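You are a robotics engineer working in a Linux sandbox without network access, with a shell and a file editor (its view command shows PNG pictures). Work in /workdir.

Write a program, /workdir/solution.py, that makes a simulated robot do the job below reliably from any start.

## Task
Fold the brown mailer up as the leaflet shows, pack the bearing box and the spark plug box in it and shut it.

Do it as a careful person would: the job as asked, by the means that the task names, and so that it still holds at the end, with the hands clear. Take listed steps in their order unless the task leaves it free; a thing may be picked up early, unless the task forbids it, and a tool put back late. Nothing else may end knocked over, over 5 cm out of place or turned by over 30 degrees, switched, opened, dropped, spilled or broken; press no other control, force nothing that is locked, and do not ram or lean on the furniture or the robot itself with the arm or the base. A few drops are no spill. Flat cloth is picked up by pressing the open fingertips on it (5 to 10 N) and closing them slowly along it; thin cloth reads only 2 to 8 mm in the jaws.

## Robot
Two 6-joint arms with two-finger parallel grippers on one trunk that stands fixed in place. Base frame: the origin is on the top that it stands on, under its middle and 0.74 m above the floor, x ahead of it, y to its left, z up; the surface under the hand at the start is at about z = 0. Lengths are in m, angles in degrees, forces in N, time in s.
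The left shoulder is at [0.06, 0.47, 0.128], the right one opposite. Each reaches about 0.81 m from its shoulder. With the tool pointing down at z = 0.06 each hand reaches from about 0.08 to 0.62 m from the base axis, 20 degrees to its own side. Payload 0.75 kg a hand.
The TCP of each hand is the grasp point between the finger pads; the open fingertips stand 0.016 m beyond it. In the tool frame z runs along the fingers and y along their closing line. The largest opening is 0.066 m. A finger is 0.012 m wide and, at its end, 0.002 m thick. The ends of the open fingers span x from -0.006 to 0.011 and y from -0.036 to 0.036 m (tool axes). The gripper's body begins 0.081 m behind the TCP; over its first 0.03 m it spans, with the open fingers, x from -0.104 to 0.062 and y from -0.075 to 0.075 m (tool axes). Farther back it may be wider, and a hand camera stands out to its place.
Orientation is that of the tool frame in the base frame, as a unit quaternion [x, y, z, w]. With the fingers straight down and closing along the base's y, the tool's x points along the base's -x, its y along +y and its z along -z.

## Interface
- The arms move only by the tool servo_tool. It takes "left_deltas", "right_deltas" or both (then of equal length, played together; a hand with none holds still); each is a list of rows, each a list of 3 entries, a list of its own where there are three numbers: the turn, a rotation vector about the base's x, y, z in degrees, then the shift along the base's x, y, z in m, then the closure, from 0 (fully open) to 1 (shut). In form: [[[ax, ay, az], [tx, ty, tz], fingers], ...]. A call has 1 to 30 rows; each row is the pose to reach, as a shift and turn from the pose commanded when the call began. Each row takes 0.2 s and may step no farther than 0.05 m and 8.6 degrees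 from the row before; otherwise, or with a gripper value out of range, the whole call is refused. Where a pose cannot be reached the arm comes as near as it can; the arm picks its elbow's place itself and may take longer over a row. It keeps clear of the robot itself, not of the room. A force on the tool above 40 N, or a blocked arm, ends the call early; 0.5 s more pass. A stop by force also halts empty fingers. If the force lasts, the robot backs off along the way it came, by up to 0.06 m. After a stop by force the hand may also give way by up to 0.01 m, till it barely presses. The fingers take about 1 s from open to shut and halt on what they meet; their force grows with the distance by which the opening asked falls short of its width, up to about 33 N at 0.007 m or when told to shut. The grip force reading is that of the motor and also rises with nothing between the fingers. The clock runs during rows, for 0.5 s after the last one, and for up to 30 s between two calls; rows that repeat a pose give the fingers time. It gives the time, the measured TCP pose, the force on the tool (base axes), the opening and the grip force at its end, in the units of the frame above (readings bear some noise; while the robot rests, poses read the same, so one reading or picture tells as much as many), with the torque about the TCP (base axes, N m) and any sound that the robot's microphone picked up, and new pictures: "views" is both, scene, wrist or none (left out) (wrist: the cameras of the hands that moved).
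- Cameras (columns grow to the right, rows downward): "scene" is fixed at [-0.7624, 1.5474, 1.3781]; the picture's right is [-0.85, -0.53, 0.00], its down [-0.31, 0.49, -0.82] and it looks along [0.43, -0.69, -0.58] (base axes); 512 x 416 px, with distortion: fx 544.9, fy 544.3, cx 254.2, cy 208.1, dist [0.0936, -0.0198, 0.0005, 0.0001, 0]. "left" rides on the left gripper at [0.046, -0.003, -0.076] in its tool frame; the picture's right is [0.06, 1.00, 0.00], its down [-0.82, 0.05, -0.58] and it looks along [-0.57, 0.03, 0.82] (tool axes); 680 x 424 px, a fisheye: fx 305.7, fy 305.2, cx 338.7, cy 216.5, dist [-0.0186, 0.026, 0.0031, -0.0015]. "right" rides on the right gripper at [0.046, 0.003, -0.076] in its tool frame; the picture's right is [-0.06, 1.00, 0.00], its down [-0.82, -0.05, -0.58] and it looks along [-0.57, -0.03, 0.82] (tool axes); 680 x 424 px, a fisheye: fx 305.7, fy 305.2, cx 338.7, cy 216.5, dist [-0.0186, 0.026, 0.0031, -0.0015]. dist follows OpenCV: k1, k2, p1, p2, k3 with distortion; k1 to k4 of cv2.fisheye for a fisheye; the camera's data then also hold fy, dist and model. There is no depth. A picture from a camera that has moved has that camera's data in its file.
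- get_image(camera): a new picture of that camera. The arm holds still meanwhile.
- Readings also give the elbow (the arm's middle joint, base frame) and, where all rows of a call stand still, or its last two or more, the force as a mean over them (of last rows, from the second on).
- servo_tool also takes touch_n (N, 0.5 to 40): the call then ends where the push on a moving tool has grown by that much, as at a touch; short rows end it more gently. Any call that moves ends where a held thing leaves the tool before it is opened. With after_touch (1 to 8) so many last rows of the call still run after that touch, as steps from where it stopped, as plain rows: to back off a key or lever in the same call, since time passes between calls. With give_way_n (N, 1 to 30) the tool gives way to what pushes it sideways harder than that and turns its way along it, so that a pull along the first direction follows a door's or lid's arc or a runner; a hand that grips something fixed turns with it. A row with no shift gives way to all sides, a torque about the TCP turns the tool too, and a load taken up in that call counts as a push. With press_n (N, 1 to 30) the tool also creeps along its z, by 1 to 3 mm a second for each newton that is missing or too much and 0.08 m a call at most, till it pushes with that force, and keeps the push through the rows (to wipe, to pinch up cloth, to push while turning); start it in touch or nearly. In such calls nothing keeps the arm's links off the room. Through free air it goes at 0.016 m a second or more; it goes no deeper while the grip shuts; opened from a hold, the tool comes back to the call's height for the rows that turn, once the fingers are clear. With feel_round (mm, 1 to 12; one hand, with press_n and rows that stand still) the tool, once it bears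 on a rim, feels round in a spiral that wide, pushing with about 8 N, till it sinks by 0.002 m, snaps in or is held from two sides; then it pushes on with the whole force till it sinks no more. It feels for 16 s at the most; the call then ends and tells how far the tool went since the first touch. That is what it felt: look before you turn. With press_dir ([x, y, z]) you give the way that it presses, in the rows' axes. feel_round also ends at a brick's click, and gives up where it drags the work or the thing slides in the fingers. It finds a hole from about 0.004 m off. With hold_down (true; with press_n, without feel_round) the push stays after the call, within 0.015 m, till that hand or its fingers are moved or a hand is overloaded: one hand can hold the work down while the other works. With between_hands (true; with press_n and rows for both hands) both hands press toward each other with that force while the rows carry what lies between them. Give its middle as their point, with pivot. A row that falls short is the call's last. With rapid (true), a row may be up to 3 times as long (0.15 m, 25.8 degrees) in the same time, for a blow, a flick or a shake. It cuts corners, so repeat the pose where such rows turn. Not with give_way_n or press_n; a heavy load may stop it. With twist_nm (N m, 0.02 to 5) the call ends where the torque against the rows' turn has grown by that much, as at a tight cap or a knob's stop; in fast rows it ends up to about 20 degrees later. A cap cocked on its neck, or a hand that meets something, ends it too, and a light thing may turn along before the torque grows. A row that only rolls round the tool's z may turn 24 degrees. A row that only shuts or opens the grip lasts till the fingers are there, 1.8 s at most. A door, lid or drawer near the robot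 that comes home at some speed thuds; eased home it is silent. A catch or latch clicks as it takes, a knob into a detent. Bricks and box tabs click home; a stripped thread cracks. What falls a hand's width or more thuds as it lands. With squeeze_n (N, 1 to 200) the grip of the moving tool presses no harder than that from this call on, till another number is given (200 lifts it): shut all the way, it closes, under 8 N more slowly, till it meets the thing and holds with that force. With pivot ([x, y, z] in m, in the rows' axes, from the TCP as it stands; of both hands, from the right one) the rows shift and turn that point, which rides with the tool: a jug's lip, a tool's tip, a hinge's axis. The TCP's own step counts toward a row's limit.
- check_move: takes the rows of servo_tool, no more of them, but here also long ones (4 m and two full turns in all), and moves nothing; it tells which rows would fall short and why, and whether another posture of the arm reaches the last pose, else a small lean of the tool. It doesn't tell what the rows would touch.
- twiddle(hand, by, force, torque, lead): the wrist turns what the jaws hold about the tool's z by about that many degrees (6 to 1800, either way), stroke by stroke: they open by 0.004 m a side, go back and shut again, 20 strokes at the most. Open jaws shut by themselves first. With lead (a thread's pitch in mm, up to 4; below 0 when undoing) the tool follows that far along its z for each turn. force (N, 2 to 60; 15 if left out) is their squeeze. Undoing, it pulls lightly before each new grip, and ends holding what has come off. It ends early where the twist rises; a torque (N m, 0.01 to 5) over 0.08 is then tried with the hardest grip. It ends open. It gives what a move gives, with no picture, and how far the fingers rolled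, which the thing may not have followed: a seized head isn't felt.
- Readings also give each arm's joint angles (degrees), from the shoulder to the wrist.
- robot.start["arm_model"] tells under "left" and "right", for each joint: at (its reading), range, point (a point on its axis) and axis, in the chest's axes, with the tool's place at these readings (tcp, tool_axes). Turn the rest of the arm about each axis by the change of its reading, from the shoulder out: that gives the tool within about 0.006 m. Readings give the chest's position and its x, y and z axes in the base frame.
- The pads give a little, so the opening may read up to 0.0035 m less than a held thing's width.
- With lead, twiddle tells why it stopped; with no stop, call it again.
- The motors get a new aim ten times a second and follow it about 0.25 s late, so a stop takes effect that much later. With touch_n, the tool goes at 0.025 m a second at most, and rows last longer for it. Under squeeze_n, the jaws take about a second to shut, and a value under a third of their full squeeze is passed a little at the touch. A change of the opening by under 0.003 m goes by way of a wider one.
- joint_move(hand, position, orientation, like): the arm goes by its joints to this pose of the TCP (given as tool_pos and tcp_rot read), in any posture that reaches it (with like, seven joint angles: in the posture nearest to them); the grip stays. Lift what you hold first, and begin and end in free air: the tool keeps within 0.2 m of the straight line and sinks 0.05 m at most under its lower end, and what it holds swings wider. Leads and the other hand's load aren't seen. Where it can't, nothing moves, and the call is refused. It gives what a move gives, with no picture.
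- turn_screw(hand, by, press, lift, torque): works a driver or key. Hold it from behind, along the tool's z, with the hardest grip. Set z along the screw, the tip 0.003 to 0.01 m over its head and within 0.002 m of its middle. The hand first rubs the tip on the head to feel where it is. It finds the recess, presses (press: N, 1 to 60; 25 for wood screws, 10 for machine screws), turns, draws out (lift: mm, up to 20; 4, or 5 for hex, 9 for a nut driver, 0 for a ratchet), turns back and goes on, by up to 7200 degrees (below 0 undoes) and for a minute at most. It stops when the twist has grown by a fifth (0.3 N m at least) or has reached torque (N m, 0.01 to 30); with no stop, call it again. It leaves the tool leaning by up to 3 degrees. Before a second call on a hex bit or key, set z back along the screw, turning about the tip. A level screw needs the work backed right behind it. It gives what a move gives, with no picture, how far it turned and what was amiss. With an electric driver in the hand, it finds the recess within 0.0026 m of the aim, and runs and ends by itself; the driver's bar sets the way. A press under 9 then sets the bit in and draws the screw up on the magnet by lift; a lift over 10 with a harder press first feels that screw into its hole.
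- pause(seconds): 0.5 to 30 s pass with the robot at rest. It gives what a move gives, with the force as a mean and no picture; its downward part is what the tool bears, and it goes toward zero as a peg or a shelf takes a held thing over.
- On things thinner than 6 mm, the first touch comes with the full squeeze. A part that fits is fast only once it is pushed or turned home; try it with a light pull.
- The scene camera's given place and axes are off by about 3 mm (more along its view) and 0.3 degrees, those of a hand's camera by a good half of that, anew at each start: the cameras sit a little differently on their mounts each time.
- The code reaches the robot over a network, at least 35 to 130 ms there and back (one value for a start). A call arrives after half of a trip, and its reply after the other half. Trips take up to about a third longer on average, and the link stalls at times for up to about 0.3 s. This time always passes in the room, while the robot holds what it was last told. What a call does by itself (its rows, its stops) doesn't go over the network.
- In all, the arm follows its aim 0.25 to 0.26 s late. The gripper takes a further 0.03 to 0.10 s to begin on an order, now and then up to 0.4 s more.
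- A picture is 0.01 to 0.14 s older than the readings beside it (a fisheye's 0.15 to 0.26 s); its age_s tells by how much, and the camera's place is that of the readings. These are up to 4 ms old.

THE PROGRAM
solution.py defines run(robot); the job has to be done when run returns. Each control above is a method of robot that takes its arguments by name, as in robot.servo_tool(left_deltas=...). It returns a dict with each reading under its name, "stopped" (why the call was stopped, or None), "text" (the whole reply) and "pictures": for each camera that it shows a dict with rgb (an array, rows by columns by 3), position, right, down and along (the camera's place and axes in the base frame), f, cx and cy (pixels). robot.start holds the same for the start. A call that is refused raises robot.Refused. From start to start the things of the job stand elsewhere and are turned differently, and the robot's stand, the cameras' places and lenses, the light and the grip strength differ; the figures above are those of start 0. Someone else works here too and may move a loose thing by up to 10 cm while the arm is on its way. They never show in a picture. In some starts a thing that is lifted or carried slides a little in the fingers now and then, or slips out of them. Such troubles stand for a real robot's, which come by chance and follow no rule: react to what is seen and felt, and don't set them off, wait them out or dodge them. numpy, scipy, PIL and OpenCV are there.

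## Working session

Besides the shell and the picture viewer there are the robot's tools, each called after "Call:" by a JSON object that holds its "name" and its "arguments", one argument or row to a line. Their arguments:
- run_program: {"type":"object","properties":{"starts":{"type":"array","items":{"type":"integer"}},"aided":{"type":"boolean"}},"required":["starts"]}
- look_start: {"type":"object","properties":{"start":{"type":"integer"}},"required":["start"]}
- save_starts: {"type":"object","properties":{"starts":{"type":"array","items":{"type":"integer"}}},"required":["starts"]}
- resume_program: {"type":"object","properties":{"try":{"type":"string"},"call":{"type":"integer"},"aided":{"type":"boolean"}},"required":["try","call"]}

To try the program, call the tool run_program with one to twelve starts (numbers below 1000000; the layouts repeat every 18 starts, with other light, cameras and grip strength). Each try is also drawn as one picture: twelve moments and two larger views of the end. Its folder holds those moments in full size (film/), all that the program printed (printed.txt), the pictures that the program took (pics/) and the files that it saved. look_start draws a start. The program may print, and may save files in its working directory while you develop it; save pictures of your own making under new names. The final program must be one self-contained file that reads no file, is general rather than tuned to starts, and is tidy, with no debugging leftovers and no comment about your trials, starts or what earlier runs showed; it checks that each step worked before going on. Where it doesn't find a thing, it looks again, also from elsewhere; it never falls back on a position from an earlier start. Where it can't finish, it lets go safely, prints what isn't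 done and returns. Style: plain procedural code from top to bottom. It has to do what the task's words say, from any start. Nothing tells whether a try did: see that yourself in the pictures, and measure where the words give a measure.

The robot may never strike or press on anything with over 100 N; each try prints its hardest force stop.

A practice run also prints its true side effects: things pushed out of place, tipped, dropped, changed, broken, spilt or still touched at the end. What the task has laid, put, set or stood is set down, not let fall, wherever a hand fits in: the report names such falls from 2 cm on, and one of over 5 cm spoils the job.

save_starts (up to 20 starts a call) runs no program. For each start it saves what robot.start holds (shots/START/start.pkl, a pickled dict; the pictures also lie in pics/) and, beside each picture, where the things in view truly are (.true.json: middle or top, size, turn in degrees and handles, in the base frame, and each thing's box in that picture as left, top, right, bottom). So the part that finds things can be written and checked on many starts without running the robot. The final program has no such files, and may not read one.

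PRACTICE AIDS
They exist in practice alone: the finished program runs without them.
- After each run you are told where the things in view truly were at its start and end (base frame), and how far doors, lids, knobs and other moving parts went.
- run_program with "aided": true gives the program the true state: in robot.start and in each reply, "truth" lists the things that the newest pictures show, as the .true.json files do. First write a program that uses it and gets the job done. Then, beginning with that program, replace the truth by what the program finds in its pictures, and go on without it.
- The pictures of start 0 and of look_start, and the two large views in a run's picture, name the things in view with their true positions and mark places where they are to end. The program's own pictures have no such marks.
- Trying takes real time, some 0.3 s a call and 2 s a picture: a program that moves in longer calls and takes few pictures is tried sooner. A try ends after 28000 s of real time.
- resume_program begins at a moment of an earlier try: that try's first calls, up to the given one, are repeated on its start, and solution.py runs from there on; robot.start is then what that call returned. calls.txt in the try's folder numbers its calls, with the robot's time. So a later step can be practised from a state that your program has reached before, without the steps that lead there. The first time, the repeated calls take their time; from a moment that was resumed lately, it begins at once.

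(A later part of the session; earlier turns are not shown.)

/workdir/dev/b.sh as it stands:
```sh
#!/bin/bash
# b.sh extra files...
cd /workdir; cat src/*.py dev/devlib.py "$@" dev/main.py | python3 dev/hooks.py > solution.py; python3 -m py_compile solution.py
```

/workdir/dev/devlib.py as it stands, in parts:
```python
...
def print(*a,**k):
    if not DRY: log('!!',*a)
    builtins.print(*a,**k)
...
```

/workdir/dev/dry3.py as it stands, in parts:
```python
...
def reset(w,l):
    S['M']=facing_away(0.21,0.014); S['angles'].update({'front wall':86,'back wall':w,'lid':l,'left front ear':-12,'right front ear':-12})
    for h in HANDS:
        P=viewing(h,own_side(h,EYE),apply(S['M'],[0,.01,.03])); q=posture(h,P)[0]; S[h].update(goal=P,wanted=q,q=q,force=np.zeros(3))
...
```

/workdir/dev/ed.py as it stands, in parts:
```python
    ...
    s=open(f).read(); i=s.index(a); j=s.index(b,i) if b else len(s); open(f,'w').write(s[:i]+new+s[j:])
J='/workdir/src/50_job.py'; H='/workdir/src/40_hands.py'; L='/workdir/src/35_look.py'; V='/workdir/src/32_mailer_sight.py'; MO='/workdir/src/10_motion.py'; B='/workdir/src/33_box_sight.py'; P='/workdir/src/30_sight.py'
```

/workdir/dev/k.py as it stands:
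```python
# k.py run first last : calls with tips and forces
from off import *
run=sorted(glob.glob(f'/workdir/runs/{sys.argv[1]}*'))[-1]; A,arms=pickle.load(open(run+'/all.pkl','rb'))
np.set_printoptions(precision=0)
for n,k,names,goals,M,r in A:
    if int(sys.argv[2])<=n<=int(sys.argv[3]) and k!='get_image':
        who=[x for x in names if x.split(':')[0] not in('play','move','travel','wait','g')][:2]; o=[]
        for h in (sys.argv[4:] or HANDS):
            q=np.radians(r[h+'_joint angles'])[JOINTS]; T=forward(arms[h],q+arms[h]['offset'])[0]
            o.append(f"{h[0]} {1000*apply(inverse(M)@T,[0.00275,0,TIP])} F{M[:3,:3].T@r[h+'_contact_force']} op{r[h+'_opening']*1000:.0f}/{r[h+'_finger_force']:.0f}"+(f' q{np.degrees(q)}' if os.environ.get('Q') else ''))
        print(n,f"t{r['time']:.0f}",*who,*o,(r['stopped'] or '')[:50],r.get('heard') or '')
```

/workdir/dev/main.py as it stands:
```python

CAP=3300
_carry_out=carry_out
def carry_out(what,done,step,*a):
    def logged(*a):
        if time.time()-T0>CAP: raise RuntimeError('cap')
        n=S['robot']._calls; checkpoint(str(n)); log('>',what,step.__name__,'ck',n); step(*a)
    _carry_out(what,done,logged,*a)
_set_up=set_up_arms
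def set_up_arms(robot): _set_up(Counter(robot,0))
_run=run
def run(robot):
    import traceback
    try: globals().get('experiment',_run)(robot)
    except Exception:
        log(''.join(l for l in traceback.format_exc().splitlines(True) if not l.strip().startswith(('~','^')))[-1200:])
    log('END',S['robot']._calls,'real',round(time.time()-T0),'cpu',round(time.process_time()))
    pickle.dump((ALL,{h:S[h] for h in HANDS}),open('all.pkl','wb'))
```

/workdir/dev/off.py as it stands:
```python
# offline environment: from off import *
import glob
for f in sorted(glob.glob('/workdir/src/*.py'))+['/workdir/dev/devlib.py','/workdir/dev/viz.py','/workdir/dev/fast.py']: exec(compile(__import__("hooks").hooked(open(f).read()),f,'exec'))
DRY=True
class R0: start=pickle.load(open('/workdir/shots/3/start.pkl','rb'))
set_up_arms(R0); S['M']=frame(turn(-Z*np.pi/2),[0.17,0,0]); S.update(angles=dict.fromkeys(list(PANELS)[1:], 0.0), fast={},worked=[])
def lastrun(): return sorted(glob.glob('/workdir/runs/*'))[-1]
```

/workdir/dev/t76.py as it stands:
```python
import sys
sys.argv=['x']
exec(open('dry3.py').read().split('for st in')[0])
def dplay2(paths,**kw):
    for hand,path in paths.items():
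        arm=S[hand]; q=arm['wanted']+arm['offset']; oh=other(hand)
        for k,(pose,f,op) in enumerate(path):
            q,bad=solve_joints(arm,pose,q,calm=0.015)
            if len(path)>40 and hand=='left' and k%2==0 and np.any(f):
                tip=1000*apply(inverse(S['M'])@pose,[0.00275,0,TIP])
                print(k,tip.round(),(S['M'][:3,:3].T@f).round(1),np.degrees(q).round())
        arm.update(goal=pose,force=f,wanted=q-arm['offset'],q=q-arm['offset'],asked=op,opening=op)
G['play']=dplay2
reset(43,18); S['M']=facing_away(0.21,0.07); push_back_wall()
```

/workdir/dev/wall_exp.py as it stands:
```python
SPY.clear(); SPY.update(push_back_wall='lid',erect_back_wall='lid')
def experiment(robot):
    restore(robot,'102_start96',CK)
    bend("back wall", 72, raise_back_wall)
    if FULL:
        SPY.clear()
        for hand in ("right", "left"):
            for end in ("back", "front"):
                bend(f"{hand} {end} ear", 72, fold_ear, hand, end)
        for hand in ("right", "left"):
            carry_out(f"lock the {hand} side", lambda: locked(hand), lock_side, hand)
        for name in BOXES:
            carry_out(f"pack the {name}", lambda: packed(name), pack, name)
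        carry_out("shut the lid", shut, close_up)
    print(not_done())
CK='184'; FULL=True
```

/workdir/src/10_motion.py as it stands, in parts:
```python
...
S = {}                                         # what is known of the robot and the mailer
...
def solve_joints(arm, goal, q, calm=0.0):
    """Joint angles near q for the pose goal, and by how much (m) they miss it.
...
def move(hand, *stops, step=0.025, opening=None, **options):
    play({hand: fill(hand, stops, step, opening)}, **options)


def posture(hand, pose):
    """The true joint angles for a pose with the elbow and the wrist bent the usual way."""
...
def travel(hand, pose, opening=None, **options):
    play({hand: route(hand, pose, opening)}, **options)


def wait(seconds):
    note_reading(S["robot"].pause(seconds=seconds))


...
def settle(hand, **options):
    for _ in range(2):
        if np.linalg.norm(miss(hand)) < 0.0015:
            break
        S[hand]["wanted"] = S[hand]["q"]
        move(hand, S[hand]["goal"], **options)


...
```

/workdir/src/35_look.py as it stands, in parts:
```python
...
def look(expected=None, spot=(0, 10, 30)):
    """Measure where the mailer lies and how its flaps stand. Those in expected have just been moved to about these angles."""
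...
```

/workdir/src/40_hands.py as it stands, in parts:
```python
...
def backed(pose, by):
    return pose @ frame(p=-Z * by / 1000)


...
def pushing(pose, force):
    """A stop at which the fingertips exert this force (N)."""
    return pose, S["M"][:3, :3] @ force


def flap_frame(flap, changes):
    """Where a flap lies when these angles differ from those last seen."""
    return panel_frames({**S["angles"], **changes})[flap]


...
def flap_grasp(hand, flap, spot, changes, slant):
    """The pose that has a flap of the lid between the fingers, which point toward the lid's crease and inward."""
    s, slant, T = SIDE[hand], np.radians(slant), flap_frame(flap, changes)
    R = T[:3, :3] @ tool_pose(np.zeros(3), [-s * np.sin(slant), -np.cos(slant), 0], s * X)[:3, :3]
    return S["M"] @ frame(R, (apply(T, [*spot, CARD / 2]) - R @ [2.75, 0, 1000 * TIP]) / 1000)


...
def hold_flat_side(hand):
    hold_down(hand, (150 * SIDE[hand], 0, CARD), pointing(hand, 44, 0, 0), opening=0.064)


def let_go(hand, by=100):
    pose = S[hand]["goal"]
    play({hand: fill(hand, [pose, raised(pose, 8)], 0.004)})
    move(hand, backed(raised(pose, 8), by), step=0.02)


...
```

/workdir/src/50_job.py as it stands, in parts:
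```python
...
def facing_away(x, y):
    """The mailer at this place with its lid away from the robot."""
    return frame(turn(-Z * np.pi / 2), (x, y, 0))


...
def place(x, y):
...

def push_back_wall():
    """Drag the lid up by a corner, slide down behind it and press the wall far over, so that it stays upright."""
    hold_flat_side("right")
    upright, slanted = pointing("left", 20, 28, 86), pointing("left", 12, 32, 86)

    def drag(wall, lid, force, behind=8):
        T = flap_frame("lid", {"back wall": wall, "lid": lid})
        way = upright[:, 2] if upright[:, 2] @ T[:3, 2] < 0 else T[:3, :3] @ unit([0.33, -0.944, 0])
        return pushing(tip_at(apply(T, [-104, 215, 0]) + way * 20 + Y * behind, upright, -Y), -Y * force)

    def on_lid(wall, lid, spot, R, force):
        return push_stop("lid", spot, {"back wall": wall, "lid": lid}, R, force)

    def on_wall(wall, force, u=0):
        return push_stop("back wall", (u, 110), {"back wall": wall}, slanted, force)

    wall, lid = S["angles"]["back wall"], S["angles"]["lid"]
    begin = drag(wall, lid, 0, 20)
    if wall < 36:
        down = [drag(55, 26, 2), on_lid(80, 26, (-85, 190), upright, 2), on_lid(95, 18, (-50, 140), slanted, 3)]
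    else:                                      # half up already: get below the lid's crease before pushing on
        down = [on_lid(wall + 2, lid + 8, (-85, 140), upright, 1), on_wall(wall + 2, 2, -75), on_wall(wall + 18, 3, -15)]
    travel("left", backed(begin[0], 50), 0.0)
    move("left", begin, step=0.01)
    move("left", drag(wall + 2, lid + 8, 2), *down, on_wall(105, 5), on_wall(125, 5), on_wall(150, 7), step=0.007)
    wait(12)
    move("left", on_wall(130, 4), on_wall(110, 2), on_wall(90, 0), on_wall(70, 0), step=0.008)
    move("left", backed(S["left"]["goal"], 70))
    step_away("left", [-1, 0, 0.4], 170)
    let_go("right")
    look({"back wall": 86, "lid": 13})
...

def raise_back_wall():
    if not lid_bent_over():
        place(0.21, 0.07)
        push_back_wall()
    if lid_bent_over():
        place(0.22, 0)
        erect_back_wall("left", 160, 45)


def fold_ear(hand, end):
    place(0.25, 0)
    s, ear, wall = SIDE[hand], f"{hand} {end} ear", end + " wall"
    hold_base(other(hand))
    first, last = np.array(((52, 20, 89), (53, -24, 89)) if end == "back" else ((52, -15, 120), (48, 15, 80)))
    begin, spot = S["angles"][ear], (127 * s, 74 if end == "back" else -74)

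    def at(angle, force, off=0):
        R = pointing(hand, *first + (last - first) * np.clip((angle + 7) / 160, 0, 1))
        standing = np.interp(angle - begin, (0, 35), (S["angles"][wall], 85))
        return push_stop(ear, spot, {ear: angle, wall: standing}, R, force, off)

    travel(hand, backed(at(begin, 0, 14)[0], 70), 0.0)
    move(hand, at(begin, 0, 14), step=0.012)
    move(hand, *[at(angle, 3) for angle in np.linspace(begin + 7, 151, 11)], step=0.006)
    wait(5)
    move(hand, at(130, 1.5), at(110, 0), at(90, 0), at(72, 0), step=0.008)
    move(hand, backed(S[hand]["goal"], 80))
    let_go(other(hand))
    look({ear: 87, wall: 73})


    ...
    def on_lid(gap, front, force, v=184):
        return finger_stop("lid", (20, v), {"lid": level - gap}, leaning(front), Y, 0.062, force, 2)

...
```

View /workdir/runs/105_start96/film/02_595s.png

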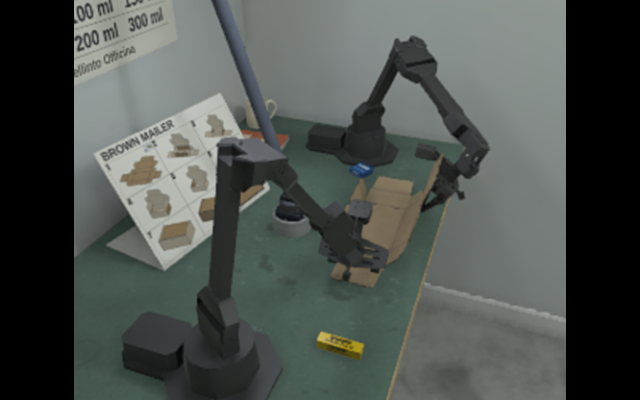

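```bash
cd /workdir; python3 - <<'E'
p='src/50_job.py'; s=open(p).read()
old='''        down = [on_lid(wall + 2, lid + 8, (-85, 140), upright, 1), on_wall(wall + 2, 2, -75), on_wall(wall + 18, 3, -15)]
'''
new='''        down = [on_lid(wall + 3, lid + 12, (-80, 195), upright, 1), on_lid(wall + 3, lid + 12, (-52, 165), upright, 1),
                on_wall(wall + 3, 1, -40), on_wall(wall + 20, 3, -10)]
'''
assert old in s
open(p,'w').write(s.replace(old,new))
E
cd dev; cat dry3.py | head -40; python3 t76.py 2>&1 | tail -40
```

```text
# dry run of dev/exp.py (or argv[1]): clearance along every path
from off import *
import off, inspect
G=off.__dict__
LIM=float(os.environ.get("LIM",8))
def rooms(T,o,B,TB=np.eye(4),slope=True,near=14):
    Gr=gripper(o); rel=inverse(TB)@T; out={}
    def weigh(d,p):
        r=np.hypot(TIP*1000-p[:,2],np.maximum(0,np.abs(p[:,1])-o*500)) if slope else np.full(len(p),99.)
        return np.where(r[:,None]<near,99,d*np.maximum(1,60/np.maximum(r,1))[:,None])
    a=weigh(B.sd(apply(rel,Gr.pts)),Gr.pts); p=apply(inverse(rel),B.pts); b=weigh(Gr.sd(p),p)
    for j,n in enumerate(B.names):
        i=a[:,j].argmin(); bb=b[B.own==j]; k=bb.min(0).argmin()
        out[n]=min((a[i,j],Gr.names[Gr.own[i]]),(bb[:,k].min(),Gr.names[k]))
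    if slope:
        z=weigh(apply(T,Gr.pts)[:,2:3],Gr.pts)[:,0]; out['bench']=(z.min(),Gr.names[Gr.own[z.argmin()]])
    return out
def dplay(paths,**kw):
    st=[f for f in inspect.stack()[1:] if f.function not in('move','travel','take_pictures','look','go','hold_down','let_go','step_away','hold_wall','release_wall')]; caller=st[0]
    free=any(f.function in('travel','take_pictures','slide_blank','carry') for f in inspect.stack()[1:3]) or os.environ.get('EVERY')
    for hand,path in paths.items():
        arm=S[hand]; q=arm['wanted']+arm['offset']; W={}; q5=99; lim=(99,0); op=arm['asked']; oh=other(hand)
        for k,(pose,f,op) in enumerate(path):
            q,bad=solve_joints(arm,pose,q,calm=0.015)
            if bad>0.004: print('UNREACH',hand,caller.function,caller.lineno,k,len(path),np.degrees(q).round()); raise SystemExit
            q5=min(q5,abs(np.degrees(q[4]))); l=np.degrees(np.minimum(q-arm['limits'][0],arm['limits'][1]-q)); lim=min(lim,(l.min(),l.argmin()+1))
            if (k%3 and k<len(path)-1) or (caller.function=='slide_blank' and (np.any(f) or np.any(arm['force']) or caller.lineno>53)): continue
            T=to_mm(pose); og=paths[oh][min(k,len(paths[oh])-1)][0] if oh in paths else S[oh]['goal']
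            R=rooms(T,op,world(S['angles']),slope=caller.function in('slide_blank','carry') or bool(os.environ.get('EVERY'))) if free else {}
            d=min((v,n) for n,v in rooms(T,op,gripper(S[oh]['asked']),to_mm(og),False).items()); R['*'+d[1]]=d[0]
            pts=apply(inverse(S['M']),forward(arm,q)[1])*1000; fa=world(S['angles']).sd(np.linspace(pts[2],pts[4],12)).min(0)-30; R['~'+world(S['angles']).names[fa.argmin()]]=(fa.min(),'forearm')
            for n,(d,p) in R.items():
                if d<W.get(n,(LIM,))[0]: W[n]=(d,p,round(100*(k+1)/len(path)))
        arm.update(goal=pose,force=f,wanted=q-arm['offset'],q=q-arm['offset'],asked=op,opening=op+0.007*(caller.function=='close_on'))
        msg=' '.join(f'{p}/{short(n)}:{d:.0f}@{k}' for n,(d,p,k) in sorted(W.items(),key=lambda x:x[1])[:3])+(f' q5={q5:.0f}' if q5<15 else '')+(f' lim{lim[1]}={lim[0]:.0f}' if lim[0]<4 else '')
        if msg or os.environ.get('ALL'): print(hand[0],caller.function,caller.lineno,inspect.stack()[2].function,msg,np.degrees(q).round().astype(int))
    if caller.function=='press_tabs_home': S['clicks']=2
nop=lambda *a,**k:None
import cam
TR=cam.truth(int(sys.argv[1]) if len(sys.argv)>1 else 7)
0 [-98. 160. 112.] [ 0.  -0.5  0. ] [  30.   25.   81.   29.   90. -154.]
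2 [-98. 147. 116.] [ 0.  -1.5  0. ] [  31.   22.   84.   30.   89. -154.]
4 [-93. 137. 118.] [ 0.  -1.7  0.1] [  32.   21.   86.   30.   88. -153.]
6 [-84. 129. 118.] [ 0.  -1.2  0.2] [  34.   21.   86.   30.   87. -152.]
8 [-75. 124. 113.] [ 0.  -1.   0.2] [  35.   21.   86.   31.   86. -151.]
10 [-66. 122. 104.] [ 0.  -1.   0.2] [  36.   22.   86.   31.   84. -151.]
12 [-57. 119.  94.] [ 0.  -1.   0.2] [  37.   24.   86.   31.   83. -151.]
14 [-51. 116.  83.] [ 0.  -0.9  0.3] [  38.   25.   86.   31.   82. -150.]
16 [-48. 112.  71.] [-0.  -0.9  0.4] [  39.   27.   86.   30.   82. -149.]
18 [-45. 107.  59.] [ 0.  -0.8  0.5] [  40.   29.   85.   30.   82. -148.]
20 [-43. 103.  47.] [ 0.  -0.8  0.6] [  41.   31.   84.   29.   83. -147.]
22 [-40.  99.  35.] [ 0.  -0.7  0.7] [  42.   33.   83.   29.   83. -145.]
24 [-28.  94.  39.] [ 0.  -1.5  1. ] [  43.   33.   82.   29.   83. -144.]
26 [-16.  90.  44.] [ 0.  -2.3  1.2] [  45.   34.   80.   30.   84. -142.]
28 [-8. 81. 47.] [ 0.  -3.   0.9] [  46.   33.   80.   30.   84. -141.]
30 [-5. 68. 50.] [-0.  -3.8  0. ] [  47.   32.   82.   31.   83. -140.]
32 [-2. 55. 53.] [-0.  -4.5 -0.9] [  49.   31.   83.   31.   82. -139.]
34 [-0. 42. 52.] [ 0.  -4.6 -1.8] [  50.   29.   86.   31.   80. -138.]
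36 [-0. 29. 48.] [ 0.  -4.1 -2.9] [  51.   28.   88.   32.   78. -138.]
38 [-0. 20. 39.] [-0.  -3.8 -4.5] [  52.   28.   91.   32.   76. -139.]
40 [ 0. 11. 30.] [ 0.  -3.5 -6.1] [  53.   28.   93.   33.   74. -139.]
```

```bash
cd /workdir; sed -i "s/FULL=True/FULL=False/" dev/wall_exp.py; dev/b.sh dev/aided.py dev/spy.py dev/wall_exp.py
```

```text
(no output)
```

Call:
{"name": "resume_program", "arguments": {
  "try": "102_start96",
  "call": 184,
  "aided": true
}}

```text
start 96: the program ran to its end; ended at 671 s after 87 calls; force stops 1, the hardest at 40 N; side effects: none; picture: runs/106_start96/film.png
truly, at the start (base frame, m): brown mailer middle [0.172, -0.004, 0.002], turned 59.0 degrees; bearing box middle [0.088, 0.333, 0.009], turned -26.0 degrees; brown mailer inside top [0.168, -0.002, 0.003], turned 59.0 degrees; spark plug box middle [0.18, -0.264, 0.011], turned 101.0 degrees; brown mailer front wall middle [0.247, -0.048, 0.002], turned to 0.0 degrees (shut 90.0, open 0.0); brown mailer left front ear middle [0.188, -0.147, 0.002], turned to -0.0 degrees (shut 90.0, open 0.0); brown mailer right front ear middle [0.305, 0.051, 0.002], turned to -0.0 degrees (shut 90.0, open 0.0); brown mailer right inner wall middle [0.27, 0.163, 0.002], turned to 0.0 degrees (shut 90.0, open 0.0); brown mailer right wall top middle [0.253, 0.134, 0.002], turned to 0.0 degrees (shut 90.0, open 0.0); brown mailer right outer wall middle [0.235, 0.104, 0.002], turned to -0.0 degrees (shut 90.0, open 0.0); brown mailer left outer wall middle [0.108, -0.111, 0.002], turned to -0.0 degrees (shut 90.0, open 0.0); brown mailer right back ear middle [0.156, 0.139, 0.002], turned to 0.0 degrees (shut 90.0, open 0.0); brown mailer left wall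 top middle [0.09, -0.141, 0.002], turned to 0.0 degrees (shut 90.0, open 0.0); brown mailer left inner wall middle [0.073, -0.171, 0.002], turned to 0.0 degrees (shut 90.0, open 0.0); brown mailer back wall middle [0.096, 0.041, 0.002], turned to -0.0 degrees (shut 90.0, open 0.0); brown mailer right lid wing middle [0.075, 0.176, 0.002], turned to 0.0 degrees (shut 90.0, open 0.0)
truly, at the end (base frame, m): brown mailer middle [0.295, 0.05, 0.002], turned -123.0 degrees; bearing box middle [0.106, 0.356, 0.009], turned -12.0 degrees; brown mailer inside top [0.299, 0.048, 0.003], turned -123.0 degrees; spark plug box middle [0.246, -0.345, 0.011], turned 0.0 degrees; brown mailer right lid wing middle [0.305, -0.081, 0.108], turned to -0.5 degrees (shut 90.0, open 0.0); brown mailer front wall middle [0.246, 0.082, 0.033], turned to 85.2 degrees (shut 90.0, open 0.0); brown mailer left front ear middle [0.304, 0.181, 0.031], turned to -9.7 degrees (shut 90.0, open 0.0); brown mailer right inner wall middle [0.19, -0.113, 0.004], turned to -1.4 degrees (shut 90.0, open 0.0); brown mailer right wall top middle [0.209, -0.084, 0.004], turned to -1.4 degrees (shut 90.0, open 0.0); brown mailer right back ear middle [0.292, -0.085, 0.028], turned to 7.7 degrees (shut 90.0, open 0.0); brown mailer right front ear middle [0.184, -0.015, 0.032], turned to 2.2 degrees (shut 90.0, open 0.0); brown mailer tuck flap middle [0.359, 0.009, 0.187], turned to -32.5 degrees (shut 90.0, open 0.0); brown mailer right outer wall middle [0.228, -0.055, 0.003], turned to 2.6 degrees (shut 90.0, open 0.0); brown mailer left lid wing middle [0.419, 0.096, 0.108], turned to 0.0 degrees (shut 90.0, open 0.0); brown mailer lid middle [0.362, 0.007, 0.107], turned to 47.4 degrees (shut 90.0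, open 0.0); brown mailer left outer wall middle [0.363, 0.155, 0.002], turned to -0.1 degrees (shut 90.0, open 0.0)
truly, parts that move: brown mailer front wall turns from 90 (shut) to 0 (open) degrees: 0 at the start, 0 to 111 on the way, 85.2 at the end; brown mailer left front ear turns from 90 (shut) to 0 (open) degrees: -0 at the start, -9.8 to -0 on the way, -9.7 at the end; brown mailer right front ear turns from 90 (shut) to 0 (open) degrees: -0 at the start, -36.4 to 2.6 on the way, 2.2 at the end; brown mailer right inner wall turns from 90 (shut) to 0 (open) degrees: 0 at the start, -1.5 to 0.7 on the way, -1.4 at the end; brown mailer right wall top turns from 90 (shut) to 0 (open) degrees: 0 at the start, -1.5 to 2.3 on the way, -1.4 at the end; brown mailer right outer wall turns from 90 (shut) to 0 (open) degrees: -0 at the start, -0.1 to 22.2 on the way, 2.6 at the end; brown mailer left outer wall turns from 90 (shut) to 0 (open) degrees: -0 at the start, -0.8 to 0.1 on the way, -0.1 at the end; brown mailer right back ear turns from 90 (shut) to 0 (open) degrees: 0 at the start, 0 to 21.3 on the way, 7.7 at the end
fold the back wall: stopped in row 18 (left hand): the force on the tool passed its limit at 40 N (the readings are from after the stop); the commanded pose is now the measured one
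fold the back wall: the blank lies where the hands cannot move it
fold the back wall: the blank lies where the hands cannot move it
```

```bash
cd /workdir; cat runs/106_start96/log.txt; cd dev; Q=1 python3 k.py 106_start96 228 238
```

```text
> fold the back wall raise_back_wall ck 184
  slide_blank n=193 t=501 (221,4,-90) e(0,5,-0.1) [2% 356/368] fw=70? bw=30? lid=84? tf=-9 lfe=-9 rfe=-10
      .erect_b l203 [85 -8 -1 -1 70 29] tip -72 94 69 F 2 1 0 op 2/33 M 1 -5 2 t0
      .erect_b l206 [-14 -8 -1 -1 70 94] tip -70 60 105 F 3 4 1 op 2/33 M 1 -5 2 t0
      .erect_b l208 [12 -8 -3 -1 70 79] tip -71 66 103 F -1 -1 -2 op 8/2 M 1 -5 2 t0
      .erect_b l210 [22 -8 -1 -1 70 66] tip -71 66 103 F -1 1 -1 op 40/0 M 1 -5 2 t0
  erect_back_wall n=216 t=549 (221,3,-90) e(1,5,0.1) [2% 328/337] bw=46? lid=23?
> fold the back wall raise_back_wall ck 216
  slide_blank n=225 t=572 (213,69,-90) e(0,4,0.4) [2% 327/331] bw=42
      .push_ba l231 [20 -8 1 -1 70 42] tip -99 166 107 F 1 2 -2 op 0/26 M 0 -4 2 t0
    233  stopped in row 18 (left hand): the force on the tool passed its limit at 40 N (the readings are from after the
!! fold the back wall: stopped in row 18 (left hand): the force on the tool passed its limit at 40 N (the readings are from after the stop); the commanded pose is now the measured one
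  carry_out n=243 t=619 (108,47,-51) e(3,3,0.4) [2% 247/300] fw=85? bw=29 lid=44 lfe=-5? rfe=-16 rbe=4? row=0/5
> fold the back wall raise_back_wall ck 243
    244  stopped in row 24 (left hand): the held thing left the tool; the commanded pose is now the measured one
  BAD slide_blank n=253 t=643 (216,45,-51) e(47,-63,72.4) [84% 25/40] lid=44/47 tf=-5/-32 lfe=-5/-10 rfe=-16/2 rbe=4/8
  RECOVER n=253 t=643 (301,51,-123) e(-4,4,0.2) [3% 294/312] bw=55? tf=-15/-32
!! fold the back wall: the blank lies where the hands cannot move it
  carry_out n=262 t=658 (301,51,-123) e(-4,4,0.1) [2% 336/345] 
> fold the back wall raise_back_wall ck 262
!! fold the back wall: the blank lies where the hands cannot move it
  carry_out n=271 t=671 (301,51,-123) e(-4,4,0.1) [2% 342/355] 
Traceback (most recent call last):
  File "solution.py", line 1954, in run
    try: globals().get('experiment',_run)(robot)
  File "solution.py", line 1928, in experiment
    bend("back wall", 72, raise_back_wall)
  File "solution.py", line 1799, in bend
    carry_out(f"fold the {flap}", lambda: S["angles"][flap] >= least, step, *arguments)
  File "solution.py", line 1948, in carry_out
    _carry_out(what,done,logged,*a)
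  File "solution.py", line 1791, in carry_out
    raise GivenUp("could not " + what)
<run_path>.GivenUp: could not fold the back wall

END 271 real 237 cpu 11
228 t582 hold_down:1038 hold_flat_side:1046 l [-120.  -42.  176.] F[-0.  2.  0.] op66/0 q[ 68. -10. 108.   1.  84.  -2.] r [150.   0.   7.] F[-2. -1. 18.] op66/0 q[  58.   11.  135.  101.   23. -125.]  
229 t588 push_back_wall:1302 raise_back_wall:1321 l [-113.  186.  154.] F[ -5. -12.  -5.] op0/26 q[  27.   27.   69.   30.  102. -153.] r [151.   0.   6.] F[ 1. -3. 21.] op66/0 q[  58.   11.  135.  101.   23. -124.]  
230 t590 push_back_wall:1303 raise_back_wall:1321 l [-99. 166. 107.] F[ 1.  2. -2.] op0/26 q[  29.   26.   79.   30.   92. -155.] r [151.   0.   6.] F[ 2. -3. 20.] op66/0 q[  58.   11.  135.  101.   23. -124.]  
232 t595 push_back_wall:1304 raise_back_wall:1321 l [-48. 118.  49.] F[-16.   1.   9.] op0/26 q[  39.   31.   82.   29.   85. -148.] r [151.  -0.   6.] F[ 2. -1. 22.] op66/0 q[  58.   11.  135.  100.   23. -124.]  
233 t599 push_back_wall:1304 raise_back_wall:1321 l [-25.  77.  53.] F[-6. -4. -0.] op0/0 q[  45.   27.   88.   31.   80. -140.] r [149.  -5.   7.] F[ 3. -2.  2.] op66/0 q[  58.   11.  135.  100.   23. -124.] stopped in row 18 (left hand): the force on the to 
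234 t601 take_up_again:214 l [-25.  78.  54.] F[-5. -2.  0.] op0/0 q[  44.   27.   87.   31.   80. -140.] r [150.  -5.   7.] F[-2. -6. 19.] op66/0 q[  58.   11.  135.  101.   23. -125.]  
235 t602 withdraw:1083 carry_out:1788 l [-24.  79.  61.] F[ 1.  2. -2.] op0/0 q[  44.   27.   87.   31.   81. -140.] r [150.  -5.   7.] F[-2. -4. 20.] op66/0 q[  58.   11.  135.  101.   23. -125.]  
236 t604 withdraw:1084 carry_out:1788 l [-25.  80.  60.] F[3. 5. 1.] op25/0 q[  44.   27.   87.   31.   80. -140.] r [150.  -5.   7.] F[-4. -4. 18.] op66/0 q[  58.   11.  135.  101.   23. -125.]  
237 t607 withdraw:1085 carry_out:1788 l [-49. 129. 152.] F[-0.  0.  0.] op25/0 q[  38.   26.   70.   29.   99. -136.] r [150.  -5.   7.] F[-2. -4. 17.] op66/0 q[  58.   11.  135.  101.   23. -125.]  
238 t608 withdraw:1083 carry_out:1788 l [-50. 129. 152.] F[ 1. -0.  0.] op25/0 q[  38.   26.   70.   29.   99. -136.] r [148.  -5.  12.] F[-1.  4. -3.] op66/0 q[  58.   10.  135.   99.   23. -123.]  
```

View /workdir/runs/106_start96/film.png

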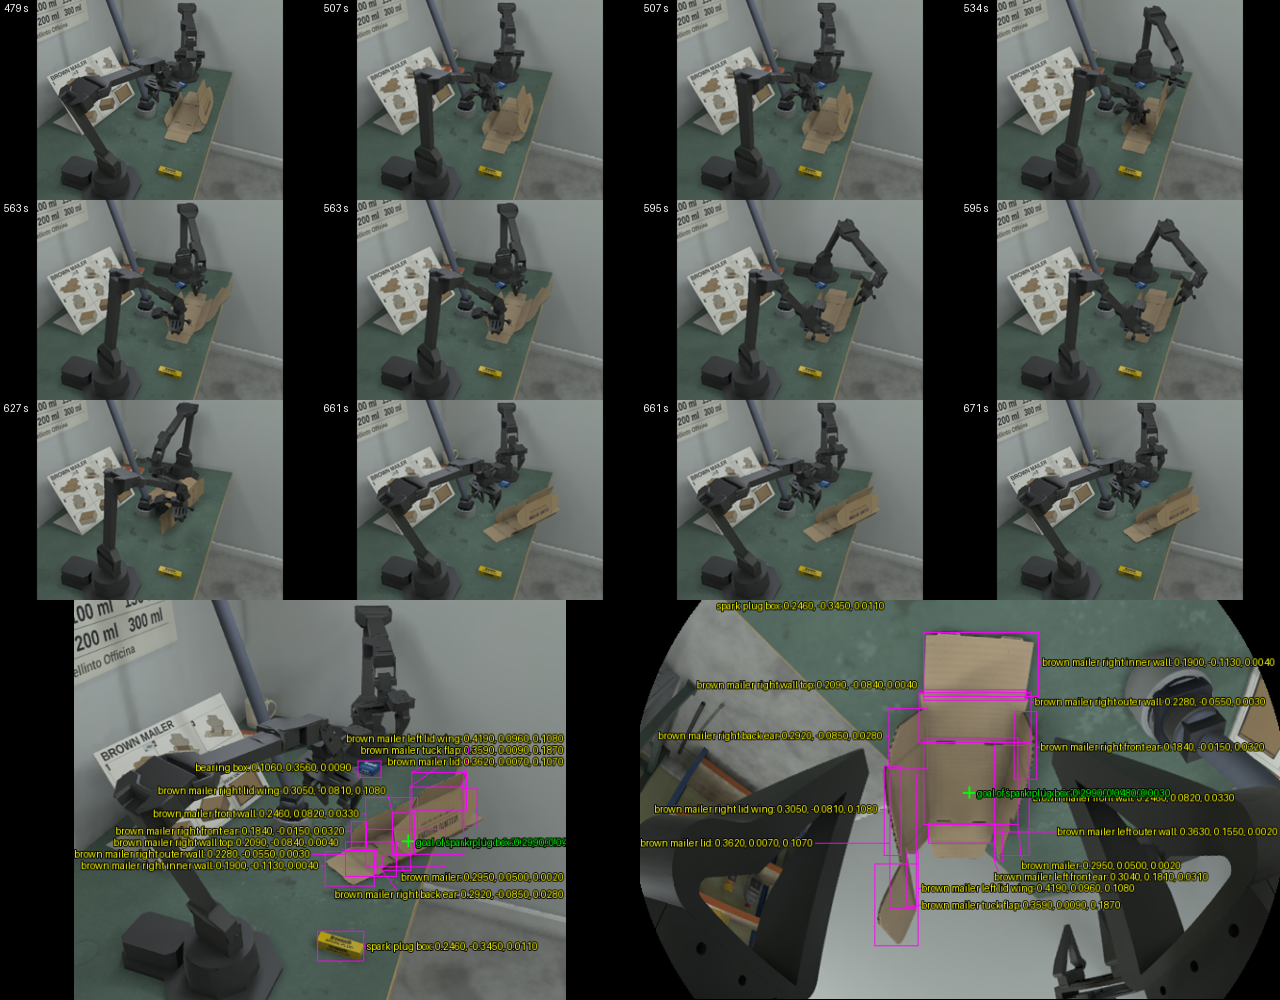

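```bash
cd /workdir; cp old/s101/50_job.py src/50_job.py; python3 - <<'E'
p='src/50_job.py'; s=open(p).read()
old='''def raise_back_wall():
    place(0.21, 0.07)
'''
new='''def push_back_wall():
    """Drag the lid up by a corner, slide down behind it and press the wall far over, so that it stays upright."""
    place(0.21, 0.07)
'''
assert old in s; s=s.replace(old,new)
old='''def fold_ear(hand, end):
'''
new='''def lead_back_wall():
    """Take a lid that stands up between the fingers and lead the wall far over by it."""
    place(0.22, 0)
    hold_flat_side("right")
    seen = S["angles"]["back wall"], S["angles"]["lid"]

    def at(wall, total, force=0):
        T = flap_frame("back wall", {"back wall": wall})
        return pushing(flap_grasp("left", "lid", (-71, 160), {"back wall": wall, "lid": total - wall}, 45), T[:3, 2] * force)

    begin, end = at(seen[0], sum(seen))[0], at(84, 90)[0]
    travel("left", backed(begin, 105), 0.04)
    move("left", begin, step=0.012)
    settle("left")
    move("left", begin, opening=0.001, rest=4)
    move("left", *[at(*angles, 5) for angles in np.linspace((seen[0], sum(seen)), (150, 130), 8)[1:]], step=0.004)
    wait(12)
    move("left", at(128, 117, 2), at(106, 104), end, step=0.006)
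    move("left", end, opening=0.04, rest=4)
    move("left", backed(end, 105), step=0.015)
    let_go("right")
    look({"back wall": 84, "lid": 8})


def raise_back_wall():
    """Pushing on the lid again is no use where its own crease has given way."""
    if S["angles"]["back wall"] + S["angles"]["lid"] < 62:
        push_back_wall()
    else:
        lead_back_wall()


def fold_ear(hand, end):
'''
assert old in s; s=s.replace(old,new)
open(p,'w').write(s)
E
cd dev; tail -25 dry3.py; cat > t77.py <<'E'
import sys,os
sys.argv=['x']
os.environ['ALL']='1'
exec(open('dry3.py').read().split('for st in')[0])
for w,l in ((30,85),(28,110),(45,20),(65,5),(25,45)):
    print('---',w,l)
    try:
        reset(w,l); S['M']=facing_away(0.22,0.0); lead_back_wall()
    except (SystemExit,Failed) as e: print('X',e)
E
python3 t77.py 2>&1 | cut -c1-170; sed -n '/^def carry_out/,/^def not_done/p' ../src/50_job.py
```

```text
        if msg or os.environ.get('ALL'): print(hand[0],caller.function,caller.lineno,inspect.stack()[2].function,msg,np.degrees(q).round().astype(int))
    if caller.function=='press_tabs_home': S['clicks']=2
nop=lambda *a,**k:None
import cam
TR=cam.truth(int(sys.argv[1]) if len(sys.argv)>1 else 7)
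def find_blank(p): S['M']=true_frame(TR['brown mailer']); return True
def find_box(n,p):
    if n not in S: S[n]=true_frame(TR[n])
    return True
def follow(p,m):
    S['angles'].update(m); return True
    if 'left lid wing' in m or 'lid' in m: pass
G.update(miss=lambda h:np.zeros(3),fit_mount=nop,place_camera=lambda p:True,play=dplay,wait=nop,settle=nop,photograph=lambda h:dict(camera=h),fit_offsets=lambda p:True,locate_blank=find_blank,find_box=find_box,follow_mailer=follow)
def reset(w,l):
    S['M']=facing_away(0.21,0.014); S['angles'].update({'front wall':86,'back wall':w,'lid':l,'left front ear':-12,'right front ear':-12})
    for h in HANDS:
        P=viewing(h,own_side(h,EYE),apply(S['M'],[0,.01,.03])); q=posture(h,P)[0]; S[h].update(goal=P,wanted=q,q=q,force=np.zeros(3))
for st in [(32,86),(15,86),(25,56),(40,95),(50,70),(70,50),(86,40)]:
    print('--',st); reset(*st)
    try: erect_back_wall('left',160,45)
    except (SystemExit,Failed) as e: print('fail',e)
for st in [(60,22),(50,10),(70,30)]:
    print('-- push',st); reset(*st)
    try: push_back_wall()
    except (SystemExit,Failed) as e: print('fail',e)
--- 30 85
r hold_flat_side 114 hold_down  [  33  -18  149   62   41 -103]
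r hold_flat_side 114 hold_down  [  46    2  145   93   29 -129]
r hold_flat_side 114 hold_down  [  47    4  145   99   29 -134]
l lead_back_wall 233 lead_back_wall  [ 48 -15 136  54  18 -99]
l lead_back_wall 234 lead_back_wall  q5=11 [  53    7  126   97   11 -140]
l lead_back_wall 236 lead_back_wall  q5=11 [  53    7  126  100   11 -144]
l lead_back_wall 237 lead_back_wall  q5=0 [ 82   3 141  49 -27 -82]
l lead_back_wall 239 lead_back_wall  q5=2 [ 48   4 119  57  34 -84]
l lead_back_wall 240 lead_back_wall  [ 48   4 119  57  34 -84]
l lead_back_wall 241 lead_back_wall  [ 38 -11 121  47  50 -77]
r lead_back_wall 242 lead_back_wall  [  47    3  145   95   28 -130]
r lead_back_wall 242 let_go  [  33  -20  148   61   42 -101]
l lead_back_wall 243 look  [ 69 -15 111   0  73  -5]
r lead_back_wall 243 look  [ 69 -15 111   0  73  -5]
--- 28 110
r hold_flat_side 114 hold_down  [  33  -18  149   62   41 -103]
r hold_flat_side 114 hold_down  [  46    2  145   93   29 -129]
r hold_flat_side 114 hold_down  [  47    4  145   99   29 -134]
l lead_back_wall 233 lead_back_wall  [  68  -14  151 -143   22   95]
l lead_back_wall 234 lead_back_wall  [  63   11  136 -162   29  111]
l lead_back_wall 236 lead_back_wall  [  63   11  136 -163   29  112]
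l lead_back_wall 237 lead_back_wall  [  82    3  141 -131   27   98]
l lead_back_wall 239 lead_back_wall  q5=2 [  48    4  119 -123  -34   96]
l lead_back_wall 240 lead_back_wall  [  48    4  119 -123  -34   96]
l lead_back_wall 241 lead_back_wall  [  38  -11  121 -133  -50  103]
r lead_back_wall 242 lead_back_wall  [  47    3  145   95   28 -130]
r lead_back_wall 242 let_go  [  33  -20  148   61   42 -101]
l lead_back_wall 243 look  q5=2 [ 70 -15 111   0  73  -5]
r lead_back_wall 243 look  [ 69 -15 111   0  73  -5]
--- 45 20
r hold_flat_side 114 hold_down  [  33  -18  149   62   41 -103]
r hold_flat_side 114 hold_down  [  46    2  145   93   29 -129]
r hold_flat_side 114 hold_down  [  47    4  145   99   29 -134]
l lead_back_wall 233 lead_back_wall  [ 25  15  97  53  75 -73]
l lead_back_wall 234 lead_back_wall  [ 36  23 100  59  61 -76]
l lead_back_wall 236 lead_back_wall  [ 36  23 100  59  61 -76]
l lead_back_wall 237 lead_back_wall  q5=1 [ 82   3 141  49 -27 -82]
l lead_back_wall 239 lead_back_wall  q5=2 [ 48   4 119  57  34 -84]
l lead_back_wall 240 lead_back_wall  [ 48   4 119  57  34 -84]
l lead_back_wall 241 lead_back_wall  [ 38 -11 121  47  50 -77]
r lead_back_wall 242 lead_back_wall  [  47    3  145   95   28 -130]
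r lead_back_wall 242 let_go  [  33  -20  148   61   42 -101]
l lead_back_wall 243 look  [ 69 -15 111   0  73  -5]
r lead_back_wall 243 look  [ 69 -15 111   0  73  -5]
--- 65 5
r hold_flat_side 114 hold_down  [  33  -18  149   62   41 -103]
r hold_flat_side 114 hold_down  [  46    2  145   93   29 -129]
r hold_flat_side 114 hold_down  [  47    4  145   99   29 -134]
l lead_back_wall 233 lead_back_wall  [ 27   7 103  52  70 -73]
l lead_back_wall 234 lead_back_wall  [ 39  16 105  58  56 -77]
l lead_back_wall 236 lead_back_wall  [ 39  16 105  58  56 -77]
l lead_back_wall 237 lead_back_wall  q5=1 [ 82   3 141  49 -27 -82]
l lead_back_wall 239 lead_back_wall  q5=2 [ 48   4 119  57  34 -84]
l lead_back_wall 240 lead_back_wall  [ 48   4 119  57  34 -84]
l lead_back_wall 241 lead_back_wall  [ 38 -11 121  47  50 -77]
r lead_back_wall 242 lead_back_wall  [  47    3  145   95   28 -130]
r lead_back_wall 242 let_go  [  33  -20  148   61   42 -101]
l lead_back_wall 243 look  [ 69 -15 111   0  73  -5]
r lead_back_wall 243 look  [ 69 -15 111   0  73  -5]
--- 25 45
r hold_flat_side 114 hold_down  [  33  -18  149   62   41 -103]
r hold_flat_side 114 hold_down  [  46    2  145   93   29 -129]
r hold_flat_side 114 hold_down  [  47    4  145   99   29 -134]
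l lead_back_wall 233 lead_back_wall  [ 25  14 100  52  70 -77]
l lead_back_wall 234 lead_back_wall  [ 36  23 101  59  56 -81]
l lead_back_wall 236 lead_back_wall  [ 36  23 101  59  56 -81]
l lead_back_wall 237 lead_back_wall  q5=1 [ 82   3 141  49 -27 -82]
l lead_back_wall 239 lead_back_wall  q5=2 [ 48   4 119  57  34 -84]
l lead_back_wall 240 lead_back_wall  [ 48   4 119  57  34 -84]
l lead_back_wall 241 lead_back_wall  [ 38 -11 121  47  50 -77]
r lead_back_wall 242 lead_back_wall  [  47    3  145   95   28 -130]
r lead_back_wall 242 let_go  [  33  -20  148   61   42 -101]
l lead_back_wall 243 look  [ 69 -15 111   0  73  -5]
r lead_back_wall 243 look  [ 69 -15 111   0  73  -5]
def carry_out(what, done, step, *arguments):
    """Do a step till it is seen to be done."""
    for _ in range(4):
        if done():
            return
        try:
            put_back(facing_away(0.247, 0.01))
            step(*arguments)
        except Failed as trouble:
            print(f"{what}: {trouble}")
            withdraw()
            look_again()
    if not done():
        raise GivenUp("could not " + what)


def bend(flap, least, step, *arguments):
    parent, family = PANELS[flap][0], [flap]
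    for name in FLAPS:
        family += [name] * (PANELS[name][0] in family and "ear" not in name and "wing" not in name)
    S["worked"] = [parent] * (parent != "base") + family
    carry_out(f"fold the {flap}", lambda: S["angles"][flap] >= least, step, *arguments)


def close_up():
    if not tucked_in():
        carry_out("open the lid again", lambda: lid_gap() > 55, open_lid)
        for hand in ("right", "left"):
            bend(hand + " lid wing", 45, bend_wing, hand)
            bend(hand + " lid wing", 84, flatten_wing, hand)
        bend("tuck flap", 38, bend_tuck)
    shut_lid()


def do_job():
    calibrate()
    find_boxes()
    for name in BOXES:
        carry_out(f"move the {name} aside", lambda: out_of_the_way(name), put_aside, name)
    carry_out("turn the blank round", lambda: lies_near(facing_away(0.13, 0.02), 0.07, 14), place, 0.13, 0)
    bend("back wall", 20, start_back_wall)
    bend("front wall", 72, raise_front_wall)
    bend("back wall", 72, raise_back_wall)
    for hand in ("right", "left"):
        for end in ("back", "front"):
            bend(f"{hand} {end} ear", 72, fold_ear, hand, end)
    for hand in ("right", "left"):
        carry_out(f"lock the {hand} side", lambda: locked(hand), lock_side, hand)
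    for name in BOXES:
        carry_out(f"pack the {name}", lambda: packed(name), pack, name)
    carry_out("shut the lid", shut, close_up)


def not_done():
```

```bash
cd /workdir/dev; cat > t78.py <<'E'
import sys,os,itertools
sys.argv=['x']
exec(open('dry3.py').read().split('for st in')[0])
res=[]
arm=S['left']
for (slant,v),x,y,fin in itertools.product(((20,195),(30,183),(45,160),(68,137)),(0.19,0.22,0.26),(-0.07,0,0.07),(110,122,135)):
    S['M']=facing_away(x,y); out=[]
    for w,t in ((30,115),(28,135),(45,65)):
        at=lambda w,t: flap_grasp('left','lid',(-71,v),{'back wall':w,'lid':t-w},slant)
        P=[backed(at(w,t),d) for d in (105,50)]+[at(*a) for a in np.linspace((w,t),(150,fin),8)]+[at(*a) for a in np.linspace((150,fin),(84,90),5)]+[backed(at(84,90),105)]
        q,b=posture('left',P[0]); m=99; l=99
        for p in P:
            q,bad=solve_joints(arm,p,q,calm=0.015); b=max(b,bad); m=min(m,np.degrees(q[4])); l=min(l,np.degrees(np.minimum(q-arm['limits'][0],arm['limits'][1]-q)).min())
        out.append((round(m),round(l),round(b*1000)))
    res.append((min(o[0] for o in out) if all(o[2]<2 for o in out) else -99,slant,x,y,fin,out))
for r in sorted(res,reverse=True)[:30]: print(r)
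E
timeout 200 python3 t78.py
```

```text
(43, 20, 0.19, -0.07, 135, [(43, 32, 0), (45, 35, 0), (50, 20, 0)])
(43, 20, 0.19, -0.07, 122, [(43, 32, 0), (45, 35, 0), (49, 20, 0)])
(43, 20, 0.19, -0.07, 110, [(43, 32, 0), (45, 35, 0), (48, 20, 0)])
(37, 20, 0.19, 0, 135, [(37, 19, 0), (41, 22, 0), (46, 25, 0)])
(37, 20, 0.19, 0, 122, [(37, 19, 0), (41, 22, 0), (45, 25, 0)])
(37, 20, 0.19, 0, 110, [(37, 19, 0), (41, 22, 0), (43, 25, 0)])
(36, 20, 0.22, 0, 135, [(36, 21, 0), (38, 22, 0), (44, 20, 0)])
(36, 20, 0.22, 0, 122, [(36, 21, 0), (38, 22, 0), (43, 20, 0)])
(36, 20, 0.22, 0, 110, [(36, 21, 0), (38, 22, 0), (42, 20, 0)])
(33, 20, 0.26, 0, 135, [(36, 24, 0), (33, 23, 0), (41, 8, 0)])
(33, 20, 0.26, 0, 122, [(36, 24, 0), (33, 23, 0), (40, 8, 0)])
(33, 20, 0.26, 0, 110, [(36, 24, 0), (33, 23, 0), (40, 8, 0)])
(33, 20, 0.19, 0.07, 135, [(33, 7, 0), (39, 9, 0), (44, 15, 0)])
(33, 20, 0.19, 0.07, 122, [(33, 7, 0), (39, 9, 0), (44, 16, 0)])
(33, 20, 0.19, 0.07, 110, [(33, 7, 0), (39, 9, 0), (42, 16, 0)])
(32, 20, 0.22, 0.07, 135, [(32, 9, 0), (34, 9, 0), (42, 16, 0)])
(32, 20, 0.22, 0.07, 122, [(32, 9, 0), (34, 9, 0), (41, 17, 0)])
(32, 20, 0.22, 0.07, 110, [(32, 9, 0), (34, 9, 0), (39, 18, 0)])
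(29, 20, 0.26, 0.07, 135, [(31, 13, 1), (29, 10, 1), (38, 16, 1)])
(29, 20, 0.26, 0.07, 122, [(31, 13, 0), (29, 10, 0), (37, 16, 0)])
(29, 20, 0.26, 0.07, 110, [(31, 13, 0), (29, 10, 0), (37, 16, 0)])
(26, 30, 0.19, -0.07, 135, [(26, 25, 1), (32, 28, 1), (33, 30, 1)])
(26, 30, 0.19, -0.07, 122, [(26, 25, 0), (32, 28, 0), (32, 30, 1)])
(26, 30, 0.19, -0.07, 110, [(26, 25, 0), (30, 28, 0), (31, 30, 0)])
(25, 30, 0.22, -0.07, 135, [(25, 27, 1), (28, 28, 1), (31, 33, 1)])
(25, 30, 0.22, -0.07, 122, [(25, 27, 1), (28, 28, 1), (30, 33, 1)])
(25, 30, 0.22, -0.07, 110, [(25, 27, 0), (28, 28, 0), (29, 33, 0)])
(24, 30, 0.26, -0.07, 135, [(26, 30, 1), (24, 29, 1), (29, 26, 1)])
(24, 30, 0.26, -0.07, 122, [(26, 30, 1), (24, 29, 1), (28, 26, 1)])
(24, 30, 0.26, -0.07, 110, [(26, 30, 0), (24, 29, 0), (28, 26, 0)])
```

```bash
cd /workdir; python3 - <<'E'
p='src/50_job.py'; s=open(p).read()
s=s.replace('''    place(0.22, 0)
    hold_flat_side("right")
    seen''','''    place(0.22, -0.04)
    hold_flat_side("right")
    seen''').replace('(-71, 160), {"back wall": wall, "lid": total - wall}, 45)','(-71, 183), {"back wall": wall, "lid": total - wall}, 30)').replace('(150, 130), 8)','(150, 128), 8)')
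open(p,'w').write(s)
E
sed -i 's/facing_away(0.22,0.0)/facing_away(0.22,-0.04)/' dev/t77.py; (cd dev; python3 t77.py 2>&1 | cut -c1-170 | grep -v "look\|let_go" | head -44); sed -i "s/SPY.update(push_back_wall='lid',erect_back_wall='lid')/SPY.update(lead_back_wall='lid')/" dev/wall_exp.py; dev/b.sh dev/aided.py dev/spy.py dev/wall_exp.py
```

```text
--- 30 85
r hold_flat_side 114 hold_down  [  22  -22  152   59   49 -109]
r hold_flat_side 114 hold_down  [  38   -2  151   89   33 -132]
r hold_flat_side 114 hold_down  [  40    1  151   95   32 -136]
l lead_back_wall 233 lead_back_wall  [ 66  -7 115 -13  36 -23]
l lead_back_wall 234 lead_back_wall  [ 64  10 110 -16  23 -20]
l lead_back_wall 236 lead_back_wall  [ 64  10 110 -16  23 -20]
l lead_back_wall 237 lead_back_wall  [ 89   8 121 -67  35  41]
l lead_back_wall 239 lead_back_wall  [ 56  11  97  22  48 -45]
l lead_back_wall 240 lead_back_wall  [ 56  11  97  22  48 -45]
l lead_back_wall 241 lead_back_wall  [ 52   0  94  20  63 -44]
r lead_back_wall 242 lead_back_wall  [  40   -1  150   91   32 -132]
--- 28 110
r hold_flat_side 114 hold_down  [  22  -22  152   59   49 -109]
r hold_flat_side 114 hold_down  [  38   -2  151   89   33 -132]
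r hold_flat_side 114 hold_down  [  40    1  151   95   32 -136]
l lead_back_wall 233 lead_back_wall  [ 86  -5 129 -74  39  37]
l lead_back_wall 234 lead_back_wall  [ 76  13 120 -92  30  51]
l lead_back_wall 236 lead_back_wall  [ 76  13 120 -93  30  52]
l lead_back_wall 237 lead_back_wall  [ 89   8 121 -67  35  41]
l lead_back_wall 239 lead_back_wall  [ 56  11  97  22  48 -45]
l lead_back_wall 240 lead_back_wall  [ 56  11  97  22  48 -45]
l lead_back_wall 241 lead_back_wall  [ 52   0  94  20  63 -44]
r lead_back_wall 242 lead_back_wall  [  40   -1  150   91   32 -132]
--- 45 20
r hold_flat_side 114 hold_down  [  22  -22  152   59   49 -109]
r hold_flat_side 114 hold_down  [  38   -2  151   89   33 -132]
r hold_flat_side 114 hold_down  [  40    1  151   95   32 -136]
l lead_back_wall 233 lead_back_wall  [ 35  28  63  38  90 -49]
l lead_back_wall 234 lead_back_wall  [ 42  31  74  40  74 -52]
l lead_back_wall 236 lead_back_wall  [ 42  31  74  40  74 -52]
l lead_back_wall 237 lead_back_wall  [ 89   8 121 -67  35  40]
l lead_back_wall 239 lead_back_wall  [ 56  11  97  22  48 -45]
l lead_back_wall 240 lead_back_wall  [ 56  11  97  22  48 -45]
l lead_back_wall 241 lead_back_wall  [ 52   0  94  20  63 -44]
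r lead_back_wall 242 lead_back_wall  [  40   -1  150   91   32 -132]
--- 65 5
r hold_flat_side 114 hold_down  [  22  -22  152   59   49 -109]
r hold_flat_side 114 hold_down  [  38   -2  151   89   33 -132]
r hold_flat_side 114 hold_down  [  40    1  151   95   32 -136]
l lead_back_wall 233 lead_back_wall  [ 38  20  72  35  84 -49]
l lead_back_wall 234 lead_back_wall  [ 45  25  81  37  69 -51]
l lead_back_wall 236 lead_back_wall  [ 45  25  81  37  69 -51]
l lead_back_wall 237 lead_back_wall  [ 89   8 121 -67  35  40]
```

```bash
cd /workdir; sed -i 's/place(0.22, -0.04)/place(0.23, -0.025)/' src/50_job.py; dev/b.sh dev/aided.py dev/spy.py dev/wall_exp.py
```

```text
(no output)
```

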